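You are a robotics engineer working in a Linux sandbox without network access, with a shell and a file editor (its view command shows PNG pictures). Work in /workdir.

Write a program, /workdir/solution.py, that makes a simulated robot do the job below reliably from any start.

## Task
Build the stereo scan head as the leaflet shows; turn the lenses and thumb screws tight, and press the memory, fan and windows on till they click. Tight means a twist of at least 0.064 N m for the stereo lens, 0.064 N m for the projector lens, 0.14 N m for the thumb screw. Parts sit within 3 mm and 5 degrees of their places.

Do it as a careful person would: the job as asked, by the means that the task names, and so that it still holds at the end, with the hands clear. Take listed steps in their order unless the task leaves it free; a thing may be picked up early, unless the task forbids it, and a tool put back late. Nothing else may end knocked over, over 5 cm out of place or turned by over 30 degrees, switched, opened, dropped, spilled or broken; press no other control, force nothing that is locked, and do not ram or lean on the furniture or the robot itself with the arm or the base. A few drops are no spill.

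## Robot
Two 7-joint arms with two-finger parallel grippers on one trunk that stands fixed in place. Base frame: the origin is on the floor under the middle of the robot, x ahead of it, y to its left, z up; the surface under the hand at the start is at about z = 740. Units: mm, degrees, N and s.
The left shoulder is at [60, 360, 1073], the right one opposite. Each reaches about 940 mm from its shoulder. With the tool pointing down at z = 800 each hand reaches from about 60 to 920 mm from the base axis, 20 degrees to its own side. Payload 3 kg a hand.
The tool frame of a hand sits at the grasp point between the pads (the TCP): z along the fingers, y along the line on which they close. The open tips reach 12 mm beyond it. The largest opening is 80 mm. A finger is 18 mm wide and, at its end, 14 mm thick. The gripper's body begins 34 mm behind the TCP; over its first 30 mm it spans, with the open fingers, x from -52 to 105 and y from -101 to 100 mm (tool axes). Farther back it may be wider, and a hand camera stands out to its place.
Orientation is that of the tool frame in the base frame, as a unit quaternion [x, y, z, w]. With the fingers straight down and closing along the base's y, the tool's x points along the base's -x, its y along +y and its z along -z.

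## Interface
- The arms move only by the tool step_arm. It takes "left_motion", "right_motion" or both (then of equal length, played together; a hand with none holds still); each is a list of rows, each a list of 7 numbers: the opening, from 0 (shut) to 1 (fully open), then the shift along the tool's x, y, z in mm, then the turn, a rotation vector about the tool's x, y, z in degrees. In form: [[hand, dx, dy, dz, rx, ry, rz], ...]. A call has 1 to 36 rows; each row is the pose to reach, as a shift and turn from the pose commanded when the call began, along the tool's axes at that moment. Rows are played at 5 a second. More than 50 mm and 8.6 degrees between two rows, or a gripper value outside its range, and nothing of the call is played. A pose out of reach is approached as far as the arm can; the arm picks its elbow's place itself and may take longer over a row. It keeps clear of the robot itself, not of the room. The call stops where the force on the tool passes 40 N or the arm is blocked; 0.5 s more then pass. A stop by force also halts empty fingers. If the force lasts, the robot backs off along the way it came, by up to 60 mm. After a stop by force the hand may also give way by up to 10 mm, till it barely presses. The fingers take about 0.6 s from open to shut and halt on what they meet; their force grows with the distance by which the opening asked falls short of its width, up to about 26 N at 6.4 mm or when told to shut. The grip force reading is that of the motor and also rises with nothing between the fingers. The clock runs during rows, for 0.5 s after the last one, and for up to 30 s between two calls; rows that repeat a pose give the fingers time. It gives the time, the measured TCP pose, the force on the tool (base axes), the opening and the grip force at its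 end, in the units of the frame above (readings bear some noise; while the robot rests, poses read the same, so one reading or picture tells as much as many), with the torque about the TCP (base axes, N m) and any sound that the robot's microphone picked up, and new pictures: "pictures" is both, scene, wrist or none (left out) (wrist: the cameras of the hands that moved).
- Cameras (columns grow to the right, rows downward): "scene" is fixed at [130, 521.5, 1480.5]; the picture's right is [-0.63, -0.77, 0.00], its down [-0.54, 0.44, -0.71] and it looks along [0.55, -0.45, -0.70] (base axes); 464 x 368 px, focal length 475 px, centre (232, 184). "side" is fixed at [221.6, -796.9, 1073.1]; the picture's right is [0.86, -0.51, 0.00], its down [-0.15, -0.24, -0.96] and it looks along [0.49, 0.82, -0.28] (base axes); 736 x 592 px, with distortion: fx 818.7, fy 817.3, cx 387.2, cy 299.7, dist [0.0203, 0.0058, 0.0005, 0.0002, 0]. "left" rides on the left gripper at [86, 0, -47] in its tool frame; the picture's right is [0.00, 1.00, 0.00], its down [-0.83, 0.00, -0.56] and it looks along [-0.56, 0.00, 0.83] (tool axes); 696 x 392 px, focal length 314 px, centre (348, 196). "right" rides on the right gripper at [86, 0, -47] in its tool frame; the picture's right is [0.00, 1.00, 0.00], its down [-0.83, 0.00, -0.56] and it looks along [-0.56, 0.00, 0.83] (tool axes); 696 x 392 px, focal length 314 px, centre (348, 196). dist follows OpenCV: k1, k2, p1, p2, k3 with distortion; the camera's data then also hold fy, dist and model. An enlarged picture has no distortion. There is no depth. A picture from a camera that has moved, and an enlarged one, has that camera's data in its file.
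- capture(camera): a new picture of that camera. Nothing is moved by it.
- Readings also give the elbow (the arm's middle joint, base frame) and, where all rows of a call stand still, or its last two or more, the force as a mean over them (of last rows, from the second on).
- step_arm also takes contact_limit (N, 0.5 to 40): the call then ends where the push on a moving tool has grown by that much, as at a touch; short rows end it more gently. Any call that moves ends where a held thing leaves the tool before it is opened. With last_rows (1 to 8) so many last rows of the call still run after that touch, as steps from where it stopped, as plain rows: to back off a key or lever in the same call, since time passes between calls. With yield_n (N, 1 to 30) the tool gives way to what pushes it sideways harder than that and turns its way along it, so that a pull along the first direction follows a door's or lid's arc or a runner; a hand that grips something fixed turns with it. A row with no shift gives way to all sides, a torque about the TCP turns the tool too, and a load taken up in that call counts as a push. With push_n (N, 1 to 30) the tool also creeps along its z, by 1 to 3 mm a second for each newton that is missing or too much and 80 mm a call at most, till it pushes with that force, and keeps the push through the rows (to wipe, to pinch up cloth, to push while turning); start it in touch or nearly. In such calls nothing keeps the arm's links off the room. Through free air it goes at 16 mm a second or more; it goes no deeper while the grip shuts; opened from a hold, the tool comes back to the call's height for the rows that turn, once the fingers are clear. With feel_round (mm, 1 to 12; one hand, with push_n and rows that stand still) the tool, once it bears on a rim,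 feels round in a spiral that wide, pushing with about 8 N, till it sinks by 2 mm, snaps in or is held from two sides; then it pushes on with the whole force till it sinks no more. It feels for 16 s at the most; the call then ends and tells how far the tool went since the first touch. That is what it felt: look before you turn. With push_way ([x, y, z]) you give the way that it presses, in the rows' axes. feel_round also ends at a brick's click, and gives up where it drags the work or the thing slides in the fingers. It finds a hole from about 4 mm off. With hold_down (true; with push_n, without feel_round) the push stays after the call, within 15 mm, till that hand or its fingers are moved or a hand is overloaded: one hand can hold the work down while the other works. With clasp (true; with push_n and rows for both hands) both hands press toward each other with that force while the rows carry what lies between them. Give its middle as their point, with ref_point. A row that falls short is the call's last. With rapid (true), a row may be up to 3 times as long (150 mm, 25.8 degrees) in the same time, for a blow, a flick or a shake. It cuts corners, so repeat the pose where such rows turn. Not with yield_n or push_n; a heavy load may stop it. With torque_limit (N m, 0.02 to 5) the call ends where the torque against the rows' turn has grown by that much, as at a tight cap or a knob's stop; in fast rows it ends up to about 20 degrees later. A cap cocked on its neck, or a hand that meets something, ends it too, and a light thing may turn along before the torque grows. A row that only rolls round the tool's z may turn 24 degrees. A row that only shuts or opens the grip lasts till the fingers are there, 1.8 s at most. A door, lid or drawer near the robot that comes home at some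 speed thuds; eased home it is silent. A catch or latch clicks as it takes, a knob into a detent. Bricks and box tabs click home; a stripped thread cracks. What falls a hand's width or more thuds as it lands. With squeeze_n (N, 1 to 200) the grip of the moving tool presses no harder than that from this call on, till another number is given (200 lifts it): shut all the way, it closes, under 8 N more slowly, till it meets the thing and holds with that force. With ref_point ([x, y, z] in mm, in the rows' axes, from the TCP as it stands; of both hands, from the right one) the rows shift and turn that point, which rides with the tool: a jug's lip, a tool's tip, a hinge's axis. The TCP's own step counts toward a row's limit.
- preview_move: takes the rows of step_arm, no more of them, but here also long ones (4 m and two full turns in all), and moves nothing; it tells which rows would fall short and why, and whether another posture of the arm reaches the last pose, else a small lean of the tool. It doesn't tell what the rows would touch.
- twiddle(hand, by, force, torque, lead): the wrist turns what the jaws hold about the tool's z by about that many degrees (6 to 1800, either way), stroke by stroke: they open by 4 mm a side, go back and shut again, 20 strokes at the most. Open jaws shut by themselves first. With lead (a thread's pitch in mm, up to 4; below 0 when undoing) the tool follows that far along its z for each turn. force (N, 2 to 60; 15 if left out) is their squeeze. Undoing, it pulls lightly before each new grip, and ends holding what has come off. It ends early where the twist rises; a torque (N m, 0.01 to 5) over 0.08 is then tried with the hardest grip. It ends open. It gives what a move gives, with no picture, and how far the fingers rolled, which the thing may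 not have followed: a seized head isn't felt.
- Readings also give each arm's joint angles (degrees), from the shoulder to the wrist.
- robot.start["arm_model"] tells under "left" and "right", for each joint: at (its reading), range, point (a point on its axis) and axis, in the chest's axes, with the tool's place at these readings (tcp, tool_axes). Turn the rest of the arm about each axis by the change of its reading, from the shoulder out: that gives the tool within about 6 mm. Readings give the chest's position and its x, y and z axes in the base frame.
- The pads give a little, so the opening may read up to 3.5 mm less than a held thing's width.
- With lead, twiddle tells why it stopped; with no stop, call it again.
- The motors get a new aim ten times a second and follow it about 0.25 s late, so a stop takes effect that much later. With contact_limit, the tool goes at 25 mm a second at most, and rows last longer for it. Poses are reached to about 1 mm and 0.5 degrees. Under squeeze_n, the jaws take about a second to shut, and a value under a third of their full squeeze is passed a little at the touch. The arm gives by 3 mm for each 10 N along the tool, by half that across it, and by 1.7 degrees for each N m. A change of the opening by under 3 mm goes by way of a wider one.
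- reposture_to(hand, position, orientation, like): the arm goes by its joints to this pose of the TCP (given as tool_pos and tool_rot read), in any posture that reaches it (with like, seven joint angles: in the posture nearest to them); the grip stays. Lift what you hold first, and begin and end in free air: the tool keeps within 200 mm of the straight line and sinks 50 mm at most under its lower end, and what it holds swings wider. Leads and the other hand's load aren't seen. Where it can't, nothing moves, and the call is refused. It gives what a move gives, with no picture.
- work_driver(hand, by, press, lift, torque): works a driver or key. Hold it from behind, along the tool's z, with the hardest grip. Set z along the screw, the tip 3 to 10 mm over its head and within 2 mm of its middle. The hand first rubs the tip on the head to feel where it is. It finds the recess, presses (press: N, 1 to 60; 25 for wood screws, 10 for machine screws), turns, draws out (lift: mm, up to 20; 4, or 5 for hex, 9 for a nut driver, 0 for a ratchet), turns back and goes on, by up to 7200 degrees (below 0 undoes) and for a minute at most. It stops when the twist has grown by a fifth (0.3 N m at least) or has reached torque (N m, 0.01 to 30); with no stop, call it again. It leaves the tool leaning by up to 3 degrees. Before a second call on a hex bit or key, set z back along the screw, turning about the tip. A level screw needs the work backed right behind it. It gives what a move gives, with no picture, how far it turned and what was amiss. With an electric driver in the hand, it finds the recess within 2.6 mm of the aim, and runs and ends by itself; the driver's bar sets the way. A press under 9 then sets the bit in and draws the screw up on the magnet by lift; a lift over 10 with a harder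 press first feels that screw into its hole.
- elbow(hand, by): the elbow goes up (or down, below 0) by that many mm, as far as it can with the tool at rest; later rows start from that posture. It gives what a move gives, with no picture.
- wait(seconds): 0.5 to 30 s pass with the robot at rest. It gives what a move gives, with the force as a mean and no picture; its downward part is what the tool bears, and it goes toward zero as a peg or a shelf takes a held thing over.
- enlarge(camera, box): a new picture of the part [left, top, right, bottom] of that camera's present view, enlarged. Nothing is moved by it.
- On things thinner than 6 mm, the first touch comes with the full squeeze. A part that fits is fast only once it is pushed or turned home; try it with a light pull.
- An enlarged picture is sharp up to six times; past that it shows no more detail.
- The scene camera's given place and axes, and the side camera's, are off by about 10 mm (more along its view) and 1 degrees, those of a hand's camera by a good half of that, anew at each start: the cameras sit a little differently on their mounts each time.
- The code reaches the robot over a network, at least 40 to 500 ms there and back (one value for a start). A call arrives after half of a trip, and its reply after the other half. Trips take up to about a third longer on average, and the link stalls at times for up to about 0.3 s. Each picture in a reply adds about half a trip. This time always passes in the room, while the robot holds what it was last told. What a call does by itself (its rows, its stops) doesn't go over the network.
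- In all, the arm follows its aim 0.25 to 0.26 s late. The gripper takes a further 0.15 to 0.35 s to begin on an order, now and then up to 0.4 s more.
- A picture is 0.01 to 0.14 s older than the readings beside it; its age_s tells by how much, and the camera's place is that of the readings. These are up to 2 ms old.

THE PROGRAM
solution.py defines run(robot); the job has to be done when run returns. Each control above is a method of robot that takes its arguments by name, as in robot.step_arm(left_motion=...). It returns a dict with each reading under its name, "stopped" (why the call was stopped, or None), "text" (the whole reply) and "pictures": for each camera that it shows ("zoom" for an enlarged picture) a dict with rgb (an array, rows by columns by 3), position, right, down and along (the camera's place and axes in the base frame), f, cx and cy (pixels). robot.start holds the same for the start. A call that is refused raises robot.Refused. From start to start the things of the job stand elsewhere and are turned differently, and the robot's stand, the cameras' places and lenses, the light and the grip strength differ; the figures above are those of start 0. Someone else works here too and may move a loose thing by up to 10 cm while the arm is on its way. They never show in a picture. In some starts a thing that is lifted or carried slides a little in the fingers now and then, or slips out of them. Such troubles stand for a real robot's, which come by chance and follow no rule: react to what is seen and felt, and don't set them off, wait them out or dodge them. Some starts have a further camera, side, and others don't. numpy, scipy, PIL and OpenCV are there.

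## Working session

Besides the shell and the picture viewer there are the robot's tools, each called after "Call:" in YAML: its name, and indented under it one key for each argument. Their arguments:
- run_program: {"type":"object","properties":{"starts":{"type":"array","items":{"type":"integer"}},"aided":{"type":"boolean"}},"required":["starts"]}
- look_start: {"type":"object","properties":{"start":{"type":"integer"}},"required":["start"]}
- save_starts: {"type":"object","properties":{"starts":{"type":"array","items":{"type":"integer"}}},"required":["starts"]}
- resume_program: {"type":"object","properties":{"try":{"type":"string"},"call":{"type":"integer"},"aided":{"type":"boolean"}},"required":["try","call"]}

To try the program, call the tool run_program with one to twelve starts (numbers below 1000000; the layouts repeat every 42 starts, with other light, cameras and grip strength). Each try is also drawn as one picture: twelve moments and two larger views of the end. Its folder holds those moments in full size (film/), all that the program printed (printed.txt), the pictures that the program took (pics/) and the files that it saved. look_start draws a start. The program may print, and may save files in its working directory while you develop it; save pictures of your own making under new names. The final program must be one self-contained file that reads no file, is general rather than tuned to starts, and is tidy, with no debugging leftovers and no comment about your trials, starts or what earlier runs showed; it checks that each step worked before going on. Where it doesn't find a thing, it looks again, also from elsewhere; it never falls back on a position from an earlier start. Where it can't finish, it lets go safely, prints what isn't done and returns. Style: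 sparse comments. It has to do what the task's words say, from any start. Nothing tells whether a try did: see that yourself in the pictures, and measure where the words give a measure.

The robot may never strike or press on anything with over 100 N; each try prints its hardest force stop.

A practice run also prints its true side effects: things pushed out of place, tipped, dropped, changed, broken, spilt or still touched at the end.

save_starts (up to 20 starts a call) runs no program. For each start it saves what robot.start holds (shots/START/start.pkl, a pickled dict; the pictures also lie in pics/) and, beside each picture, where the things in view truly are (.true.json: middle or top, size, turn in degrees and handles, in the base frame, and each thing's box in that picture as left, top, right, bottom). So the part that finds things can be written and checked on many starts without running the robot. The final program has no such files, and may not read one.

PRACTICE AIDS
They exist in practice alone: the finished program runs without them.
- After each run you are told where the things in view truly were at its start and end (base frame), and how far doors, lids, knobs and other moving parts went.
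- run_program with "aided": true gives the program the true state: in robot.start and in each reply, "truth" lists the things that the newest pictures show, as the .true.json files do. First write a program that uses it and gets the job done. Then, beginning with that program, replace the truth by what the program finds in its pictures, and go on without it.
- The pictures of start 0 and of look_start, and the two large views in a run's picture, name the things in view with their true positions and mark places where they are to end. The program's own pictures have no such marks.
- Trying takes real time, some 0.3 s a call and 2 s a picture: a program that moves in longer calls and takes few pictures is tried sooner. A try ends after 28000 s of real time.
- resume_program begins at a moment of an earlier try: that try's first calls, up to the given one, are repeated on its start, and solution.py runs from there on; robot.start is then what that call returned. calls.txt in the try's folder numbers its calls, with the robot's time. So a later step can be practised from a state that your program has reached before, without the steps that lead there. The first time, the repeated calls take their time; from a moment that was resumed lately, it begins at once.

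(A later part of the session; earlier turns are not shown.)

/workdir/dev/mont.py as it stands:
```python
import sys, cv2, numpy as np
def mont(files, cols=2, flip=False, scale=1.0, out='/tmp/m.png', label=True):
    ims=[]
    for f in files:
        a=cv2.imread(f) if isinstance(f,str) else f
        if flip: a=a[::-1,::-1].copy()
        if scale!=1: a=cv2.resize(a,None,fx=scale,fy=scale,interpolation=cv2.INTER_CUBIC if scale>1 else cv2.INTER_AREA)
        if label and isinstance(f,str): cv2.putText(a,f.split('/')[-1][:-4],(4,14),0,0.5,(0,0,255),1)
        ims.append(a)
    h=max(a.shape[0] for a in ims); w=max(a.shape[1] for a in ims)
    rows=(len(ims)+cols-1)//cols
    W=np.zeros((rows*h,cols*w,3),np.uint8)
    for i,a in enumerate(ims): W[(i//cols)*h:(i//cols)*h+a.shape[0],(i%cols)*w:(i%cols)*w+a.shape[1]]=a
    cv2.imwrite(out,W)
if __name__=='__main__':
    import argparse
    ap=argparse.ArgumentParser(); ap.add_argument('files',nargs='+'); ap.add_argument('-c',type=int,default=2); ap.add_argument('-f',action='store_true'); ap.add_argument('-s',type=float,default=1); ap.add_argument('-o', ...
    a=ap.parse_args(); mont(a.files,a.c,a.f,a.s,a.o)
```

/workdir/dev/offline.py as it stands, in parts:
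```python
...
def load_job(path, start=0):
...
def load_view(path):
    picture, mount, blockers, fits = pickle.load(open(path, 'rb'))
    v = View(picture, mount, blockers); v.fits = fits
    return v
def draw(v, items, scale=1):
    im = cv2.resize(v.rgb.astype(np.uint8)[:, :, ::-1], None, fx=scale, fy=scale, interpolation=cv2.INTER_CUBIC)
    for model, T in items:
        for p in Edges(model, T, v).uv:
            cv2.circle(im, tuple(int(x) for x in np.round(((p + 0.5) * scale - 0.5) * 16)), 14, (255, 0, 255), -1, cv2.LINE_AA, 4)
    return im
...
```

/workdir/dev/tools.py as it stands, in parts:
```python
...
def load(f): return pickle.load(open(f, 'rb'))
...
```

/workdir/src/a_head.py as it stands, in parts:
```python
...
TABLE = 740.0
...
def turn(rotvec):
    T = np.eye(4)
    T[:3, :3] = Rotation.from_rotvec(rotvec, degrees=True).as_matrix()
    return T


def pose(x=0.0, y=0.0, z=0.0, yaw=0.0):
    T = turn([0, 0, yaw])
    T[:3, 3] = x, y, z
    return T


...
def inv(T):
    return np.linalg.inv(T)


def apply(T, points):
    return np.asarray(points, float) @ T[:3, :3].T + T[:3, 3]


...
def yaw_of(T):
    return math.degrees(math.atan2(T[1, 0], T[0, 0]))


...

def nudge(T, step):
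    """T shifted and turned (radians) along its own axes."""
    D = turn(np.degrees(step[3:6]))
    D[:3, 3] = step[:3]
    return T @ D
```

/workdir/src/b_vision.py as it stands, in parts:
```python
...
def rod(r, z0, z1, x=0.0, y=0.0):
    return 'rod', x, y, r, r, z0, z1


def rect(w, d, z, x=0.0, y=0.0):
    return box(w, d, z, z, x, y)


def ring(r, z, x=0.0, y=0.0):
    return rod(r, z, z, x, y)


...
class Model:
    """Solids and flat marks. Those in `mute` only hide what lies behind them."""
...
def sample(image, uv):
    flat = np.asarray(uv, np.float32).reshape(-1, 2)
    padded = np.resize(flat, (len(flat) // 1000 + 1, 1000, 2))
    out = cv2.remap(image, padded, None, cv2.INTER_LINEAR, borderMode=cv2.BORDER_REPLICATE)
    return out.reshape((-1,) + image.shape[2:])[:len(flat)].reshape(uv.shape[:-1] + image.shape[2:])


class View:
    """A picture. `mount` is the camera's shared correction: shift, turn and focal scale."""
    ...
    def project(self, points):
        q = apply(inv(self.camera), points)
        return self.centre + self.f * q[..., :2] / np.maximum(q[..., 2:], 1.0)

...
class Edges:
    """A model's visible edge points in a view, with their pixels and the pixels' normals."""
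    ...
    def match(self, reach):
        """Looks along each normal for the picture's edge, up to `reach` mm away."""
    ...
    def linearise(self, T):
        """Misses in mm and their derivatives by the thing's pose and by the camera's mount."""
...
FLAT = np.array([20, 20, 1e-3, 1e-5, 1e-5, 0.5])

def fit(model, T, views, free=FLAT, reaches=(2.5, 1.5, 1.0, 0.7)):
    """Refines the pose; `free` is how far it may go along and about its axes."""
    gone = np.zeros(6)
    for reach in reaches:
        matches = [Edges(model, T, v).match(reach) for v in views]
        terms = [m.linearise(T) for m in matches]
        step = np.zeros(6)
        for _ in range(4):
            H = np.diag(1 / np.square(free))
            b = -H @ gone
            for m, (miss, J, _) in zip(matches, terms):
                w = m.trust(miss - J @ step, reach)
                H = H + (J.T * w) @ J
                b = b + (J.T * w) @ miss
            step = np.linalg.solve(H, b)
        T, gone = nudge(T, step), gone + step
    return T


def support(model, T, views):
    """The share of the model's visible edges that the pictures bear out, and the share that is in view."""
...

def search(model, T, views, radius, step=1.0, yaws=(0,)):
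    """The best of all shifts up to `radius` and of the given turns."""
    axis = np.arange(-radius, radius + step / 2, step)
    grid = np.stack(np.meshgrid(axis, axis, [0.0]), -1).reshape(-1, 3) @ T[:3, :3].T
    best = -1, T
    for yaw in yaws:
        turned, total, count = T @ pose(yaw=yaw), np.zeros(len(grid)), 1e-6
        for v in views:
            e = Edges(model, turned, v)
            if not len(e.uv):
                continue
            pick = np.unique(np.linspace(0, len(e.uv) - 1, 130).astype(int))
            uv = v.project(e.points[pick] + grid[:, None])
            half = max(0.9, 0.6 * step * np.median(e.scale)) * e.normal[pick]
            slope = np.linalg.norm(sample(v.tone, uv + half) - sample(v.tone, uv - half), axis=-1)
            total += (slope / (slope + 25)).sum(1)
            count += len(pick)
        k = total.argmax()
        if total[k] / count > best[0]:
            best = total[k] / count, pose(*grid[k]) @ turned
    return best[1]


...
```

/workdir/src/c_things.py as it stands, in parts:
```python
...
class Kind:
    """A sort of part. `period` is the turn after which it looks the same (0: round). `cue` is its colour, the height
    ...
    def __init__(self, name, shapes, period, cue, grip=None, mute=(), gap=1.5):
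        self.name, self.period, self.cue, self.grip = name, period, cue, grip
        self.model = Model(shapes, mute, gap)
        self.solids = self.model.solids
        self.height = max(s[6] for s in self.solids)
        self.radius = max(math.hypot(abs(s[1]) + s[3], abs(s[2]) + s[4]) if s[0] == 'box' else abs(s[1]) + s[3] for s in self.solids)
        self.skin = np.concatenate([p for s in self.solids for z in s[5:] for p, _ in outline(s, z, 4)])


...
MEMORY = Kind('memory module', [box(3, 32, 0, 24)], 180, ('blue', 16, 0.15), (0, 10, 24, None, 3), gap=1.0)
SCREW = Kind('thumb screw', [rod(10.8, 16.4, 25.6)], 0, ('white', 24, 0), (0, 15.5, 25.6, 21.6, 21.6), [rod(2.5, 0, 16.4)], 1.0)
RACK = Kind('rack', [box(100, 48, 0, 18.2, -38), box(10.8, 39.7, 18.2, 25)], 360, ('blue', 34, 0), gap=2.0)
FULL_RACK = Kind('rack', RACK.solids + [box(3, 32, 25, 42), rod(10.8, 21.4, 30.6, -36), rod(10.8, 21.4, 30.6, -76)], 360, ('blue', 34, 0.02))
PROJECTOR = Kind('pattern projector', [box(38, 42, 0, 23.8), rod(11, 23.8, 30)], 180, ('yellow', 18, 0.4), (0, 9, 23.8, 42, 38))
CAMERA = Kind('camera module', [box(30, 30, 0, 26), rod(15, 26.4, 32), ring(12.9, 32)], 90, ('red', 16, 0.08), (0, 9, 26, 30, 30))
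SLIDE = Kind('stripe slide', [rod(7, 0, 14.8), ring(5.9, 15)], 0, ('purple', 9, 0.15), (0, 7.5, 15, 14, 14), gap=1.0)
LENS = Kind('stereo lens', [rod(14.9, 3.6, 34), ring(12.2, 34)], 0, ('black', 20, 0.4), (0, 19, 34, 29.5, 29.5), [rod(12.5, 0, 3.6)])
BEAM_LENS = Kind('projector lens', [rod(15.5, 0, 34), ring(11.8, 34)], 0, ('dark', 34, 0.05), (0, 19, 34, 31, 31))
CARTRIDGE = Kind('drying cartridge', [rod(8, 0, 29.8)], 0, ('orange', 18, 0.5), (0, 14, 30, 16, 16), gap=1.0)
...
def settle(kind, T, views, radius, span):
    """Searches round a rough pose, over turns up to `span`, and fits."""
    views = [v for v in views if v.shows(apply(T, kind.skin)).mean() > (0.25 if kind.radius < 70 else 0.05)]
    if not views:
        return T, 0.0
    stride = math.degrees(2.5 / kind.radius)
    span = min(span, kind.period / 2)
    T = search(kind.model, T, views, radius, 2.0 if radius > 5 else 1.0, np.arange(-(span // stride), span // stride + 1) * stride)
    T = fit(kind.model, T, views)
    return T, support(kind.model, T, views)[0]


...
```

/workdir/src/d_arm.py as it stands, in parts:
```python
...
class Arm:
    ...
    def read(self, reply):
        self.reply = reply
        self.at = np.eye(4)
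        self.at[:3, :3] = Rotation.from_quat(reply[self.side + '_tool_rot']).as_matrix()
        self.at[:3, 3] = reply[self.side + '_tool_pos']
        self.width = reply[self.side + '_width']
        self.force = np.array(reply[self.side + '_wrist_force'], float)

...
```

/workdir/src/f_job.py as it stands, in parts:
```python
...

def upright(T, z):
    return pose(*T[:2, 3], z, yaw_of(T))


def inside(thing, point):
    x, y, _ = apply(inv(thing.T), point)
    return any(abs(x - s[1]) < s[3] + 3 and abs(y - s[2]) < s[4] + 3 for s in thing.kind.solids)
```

```bash
cd /workdir
grep -h "^touch\|^pressed\|^== check\|^in hand\|^left \[" runs/01[567]_start0/log.txt | cut -c1-70 | awk '{printf "%s | ", $0} /checkpoint/{print ""}' | sed 's/  */ /g'; cd dev; sed -i 's/^exec.*a_head.*//' tools.py; head -12 tools.py; python3 t_plan.py 4 9 10 19 2>&1 | tail -5
```

```text
in hand [ 0.3 -0.01 0.27] [ 0.13 -0.24 -0.23] | touch [-0.12 0.53 25.2 ] [ 1.5 -0.6 2.8] | left [-0.21 -0.16 25.29] [-0.24 0.06 0.01] | == checkpoint board call 49 | 
in hand [ 0.29 -0.03 0.11] [ 0.2 0.4 -0.3] | touch [-0.51 0.56 3.2 ] [-2.1 -0.3 3. ] | left [0.32 0.59 3.3 ] [-0.01 -0.01 0.23] | == checkpoint heat sink call 74 | 
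in hand [-0.23 0.18 1.41] [-1.18 0.78 0.87] | touch [0.2 0.76 8.94] [ 0. -0.2 3.7] | pressed [0.26 1.94 7.94] [1.2 1. 7.7] | pressed [0.42 2.72 7.24] [ 0.8 -0.1 10.7] | pressed [0.46 3.25 7.13] [ 0. 1.2 16.9] | pressed [0.63 3.93 6.83] [-0.3 1.4 21.2] | left [-0.74 -3.59 9.14] [ 0.12 -0.03 0.35] | == checkpoint memory call 99 | 
in hand [-0.19 0.08 0.07] [-0.19 -0.34 -0.58] | touch [ 0.67 0.18 16. ] [-1.6 0.6 3.4] | pressed [ 0.74 0.39 15.9 ] [-1.8 1.5 8. ] | pressed [ 0.83 0.54 15.8 ] [-3.6 0.5 14. ] | pressed [ 0.91 0.65 15.8 ] [-4.3 1. 14.2] | pressed [ 1.09 0.88 15.6 ] [-7.4 1.5 20.5] | left [ 0.16 0.08 16.1 ] [-0.06 0.09 -0.08] | == checkpoint fan call 128 | 
in hand [ 0.19 -0.43 0.13] [-0.27 -1.07 0.21] | touch [-0.9 0.33 16. ] [0.7 0.6 3.4] | left [ 0.07 -0.04 16. ] [ 0.17 0.01 -0.29] | == checkpoint projector call 147 | 
in hand [-0.21 0.01 1.25] [ 1.74 0.59 -0.25] | touch [-0.09 -0.08 6.93] [-1.1 1.3 4.3] | pressed [-0.19 -0.03 5.33] [-2.7 1.7 7. ] | pressed [ 0.02 -0.08 0.83] [-4.4 2.5 14.1] | left [-0.72 0.2 0.93] [-0.21 -0.22 -0.27] | == checkpoint memory call 96 | 
in hand [-0.01 -0.24 0.07] [-0.45 -0.44 -0.38] | touch [ 0.94 0.36 16. ] [-2.5 -0.1 4.2] | pressed [ 0.93 0.46 15.9 ] [-3.7 -0.5 7.8] | pressed [ 1.01 0.57 15.8 ] [-6.2 1.1 13.1] | left [ 0.56 0.24 16.1 ] [ 0.01 -0.09 -0.24] | == checkpoint fan call 117 | 
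in hand [ 0.09 -0.15 -0.17] [-0.1 -1.22 0.2 ] | touch [-0.68 -0.26 16.2 ] [0.9 1. 3.8] | left [ 0.01 -0.24 16.3 ] [ 0.09 0.09 -0.27] | == checkpoint projector call 134 | 
in hand [-0.18 -0.56 -0.3 ] [-0.18 -1.79 1.39] | in hand [ 1.27 0.16 -0.55] [ 0.34 -0.03 1.73] | touch [-0.63 -0.21 21. ] [-1.7 1.5 4.9] | left [-0.19 0.02 21.1 ] [ 0.07 0.09 -1.55] | == checkpoint left camera call 169 | 
in hand [-1.34 0.1 -0.35] [0.19 0.71 0.71] | touch [-0.77 -0.22 16. ] [-1.4 0.2 3.9] | left [-0.12 -0.17 16.2 ] [-0.01 0.19 -0.5 ] | == checkpoint right camera call 189 | 
in hand [-0.92 0.51 0.33] [ 0.5 -0.05 -0. ] | touch [-0.7 0.25 23.41] [-0.6 0. 4.4] | left [-0.39 0.07 23.41] [ 0.2 -0.03 -0.03] | == checkpoint slide call 208 | 
import glob, pickle, sys, os, json
sys.path.insert(0, '/workdir/dev')
from mont import mont
import numpy as np
np.set_printoptions(precision=2, suppress=True, linewidth=170)
def source(upto='z'):
    return ''.join(open(f).read() for f in sorted(glob.glob('/workdir/src/*.py')) if os.path.basename(f)[0] <= upto)
exec(compile(source(), 'src', 'exec'))
def load(f): return pickle.load(open(f, 'rb'))
def draw(view, items, img=None, k=1):
    img = view.rgb[:, :, ::-1].astype(np.uint8).copy() if img is None else img
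    if k != 1: img = cv2.resize(img, None, fx=k, fy=k, interpolation=cv2.INTER_CUBIC)
4 proce:l6/p0 heat :r3/p0 memor:l6/p0 fan:r4/p0 patte:r2/p0 camer:r2/p5 camer:r1/p0 strip:r6/p5 proje:r1/p0 stere:l0/p0 stere:r0/p0 dryin:r2/p5 textu:r7/p20 cover:-- thumb:l6/p0 thumb:l7/p5 26s
9 proce:l11/p0 heat :r3/p0 memor:l7/p10 fan:l4/p0 patte:r2/p0 camer:l2/p0 camer:r2/p0 strip:r6/p5 proje:r0/p0 stere:l0/p0 stere:r0/p0 dryin:r2/p5 textu:r1/p0 cover:r8/p30 thumb:l11/p15 thumb:l10/p20 18s
10 proce:-- heat :r4/p0 memor:l6/p0 fan:l5/p0 patte:r2/p0 camer:r5/p0 camer:r9/p25 strip:r6/p5 proje:r0/p0 stere:l0/p0 stere:r0/p0 dryin:r2/p5 textu:r1/p0 cover:l3/p15 thumb:l6/p0 thumb:l6/p0 17s
19 proce:l11/p0 heat :r4/p0 memor:l7/p5 fan:l4/p0 patte:r2/p0 camer:l2/p0 camer:r2/p0 strip:r6/p5 proje:r3/p10 stere:l0/p0 stere:r0/p0 dryin:r2/p5 textu:r1/p0 cover:-- thumb:l6/p0 thumb:l10/p20 15s
```

```bash
cd /workdir && cp -r src /tmp/src_v1 && python3 - <<'E'
# ---- vision
s=open('src/b_vision.py').read()
s=s.replace('''def search(model, T, views, radius, step=1.0, yaws=(0,)):
    """The best of all shifts up to `radius` and of the given turns."""
    axis = np.arange(-radius, radius + step / 2, step)
    grid = np.stack(np.meshgrid(axis, axis, [0.0]), -1).reshape(-1, 3) @ T[:3, :3].T
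    best = -1, T
    for yaw in yaws:
        turned, total, count = T @ pose(yaw=yaw), np.zeros(len(grid)), 1e-6
''','''def search(model, T, views, radius, step=1.0, yaws=(0,), plane=None):
    """The best of all shifts up to `radius` and of the given turns, on the level or in the xy plane of `plane`."""
    plane = pose(*T[:3, 3], yaw_of(T)) if plane is None else plane
    axis = np.arange(-radius, radius + step / 2, step)
    grid = patch(axis, axis, [0]) @ plane[:3, :3].T
    best = -1, T
    for yaw in yaws:
        turned, total, count = plane @ pose(yaw=yaw) @ inv(plane) @ T, np.zeros(len(grid)), 1e-6
''')
s=s.replace('''def fit(model, T, views, free=FLAT, reaches=(2.5, 1.5, 1.0, 0.7)):
    """Refines the pose; `free` is how far it may go along and about its axes."""
    gone = np.zeros(6)
    for reach in reaches:
        matches = [Edges(model, T, v).match(reach) for v in views]
        terms = [m.linearise(T) for m in matches]
''','''def fit(model, T, views, free=FLAT, plane=None, reaches=(2.5, 1.5, 1.0, 0.7)):
    """Refines the pose; `free` is how far it may go along and about the axes of `plane`, else the level ones."""
    plane = pose(*T[:3, 3], yaw_of(T)) if plane is None else plane
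    rest, gone = inv(plane) @ T, np.zeros(6)
    for reach in reaches:
        matches = [Edges(model, plane @ rest, v).match(reach) for v in views]
        terms = [m.linearise(plane) for m in matches]
''')
s=s.replace('''        T, gone = nudge(T, step), gone + step
    return T
''','''        plane, gone = nudge(plane, step), gone + step
    return plane @ rest
''')
open('src/b_vision.py','w').write(s)

s=open('src/a_head.py').read()
s=s.replace('''def nudge(''','''def upright(T, z):
    return pose(*T[:2, 3], z, yaw_of(T))


def patch(xs, ys, zs):
    return np.stack(np.meshgrid(xs, ys, zs), -1).reshape(-1, 3).astype(float)


def nudge(''')
open('src/a_head.py','w').write(s)

s=open('src/c_things.py').read()
s=s.replace('''        self.height = max''','''        self.round = all(s[0] == 'rod' for s in self.solids)
        self.height = max''')
s=s.replace('''SCREW = Kind('thumb screw', [rod(10.8, 16.4, 25.6)], 0, ('white', 24, 0), (0, 15.5, 25.6, 21.6, 21.6), [rod(2.5, 0, 16.4)], 1.0)''',
'''SCREW = Kind('thumb screw', [rod(10.6, 15.2, 24.4), rod(2, 0.8, 12)], 0, ('white', 24, 0), (0, 13.5, 24.4, 21.2, 21.2), [rod(5.3, 12, 15.2)], 1.0)''')
s=s.replace("rod(10.8, 21.4, 30.6, -36), rod(10.8, 21.4, 30.6, -76)]","rod(10.6, 21.4, 30.6, -36), rod(10.6, 21.4, 30.6, -76)]")
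s=s.replace("ring(5.9, 15)], 0,","ring(5.9, 15)], 180,")
s=s.replace("(0, 19, 34, 29.5, 29.5)","(0, 21, 34, 29.5, 29.5)").replace("(0, 19, 34, 31, 31)","(0, 21, 34, 31, 31)")
s=s.replace('''
HUES =''','''
LEAFLET = Model([rect(420, 300, 0, 0, 150)] + [rect(w, 262.5, 0, 0, 138.8) for w in (201.7, 403.4)]
                + [rect(403.4, 87.5, 0, 0, 138.8), rect(0, 262.5, 0, 0, 138.8)], gap=6.0)

HUES =''')
s=s.replace("    span = min(span, kind.period / 2)\n","    span = 0 if kind.round else min(span, kind.period / 2)\n")
s=s.rstrip()+'''


def find_leaflet(views):
    T = search(LEAFLET, pose(920, 40, TABLE + 7, -90) @ turn([60, 0, 0]), views, 120, 5.0, range(-15, 16, 3))
    return fit(LEAFLET, T, views, reaches=(6, 4, 2.5, 2))


def along_stripes(T, view):
    """The slide's pose turned so that its y runs along its stripes."""
    axis = np.linspace(-5, 5, 81)
    grid = np.stack(np.meshgrid(axis, axis, [SLIDE.height]), -1)[:, :, 0]
    dy, dx = np.gradient(sample(view.tone, view.project(apply(T, grid)))[..., 0])
    across = np.angle(((dx + 1j * dy) ** 2)[np.hypot(grid[..., 0], grid[..., 1]) < 4.5].sum(), deg=True) / 2
    return T @ pose(yaw=across)


'''
open('src/c_things.py','w').write(s)
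E
python3 - <<'E'
exec(open('/workdir/dev/offline.py').read())
v=load_view('runs/017_start0/v191.pkl'); T=v.fits[-1][2]; print(v.fits[-1][0], yaw_of(along_stripes(T,v)))
v2=load_view('runs/017_start0/v208.pkl'); T=v2.fits[-1][2]; print(v2.fits[-1][0], yaw_of(along_stripes(T,v2)))
pic=json.load(open('runs/002_start0/pics/002_left.json')); pic['rgb']=cv2.imread('runs/002_start0/pics/002_left.png')[:,:,::-1]
w=View(pic,pickle.load(open('dev/cal_s0.pkl','rb'))[0,'left'][0])
import time;t=time.time();L=find_leaflet([w]); print(L[:3,3],yaw_of(L),support(LEAFLET,L,[w]),time.time()-t)
mont([draw(v,[])[:, 150:550],draw(w,[(LEAFLET,L)])],2)
E
```

```text
['SLIDE'] -69.645551681737
['SLIDE'] -47.309912545862396
[956.51  84.87 747.  ] -89.07448662025688 (np.float64(0.5254011423825576), 1.0) 1.027519702911377
```

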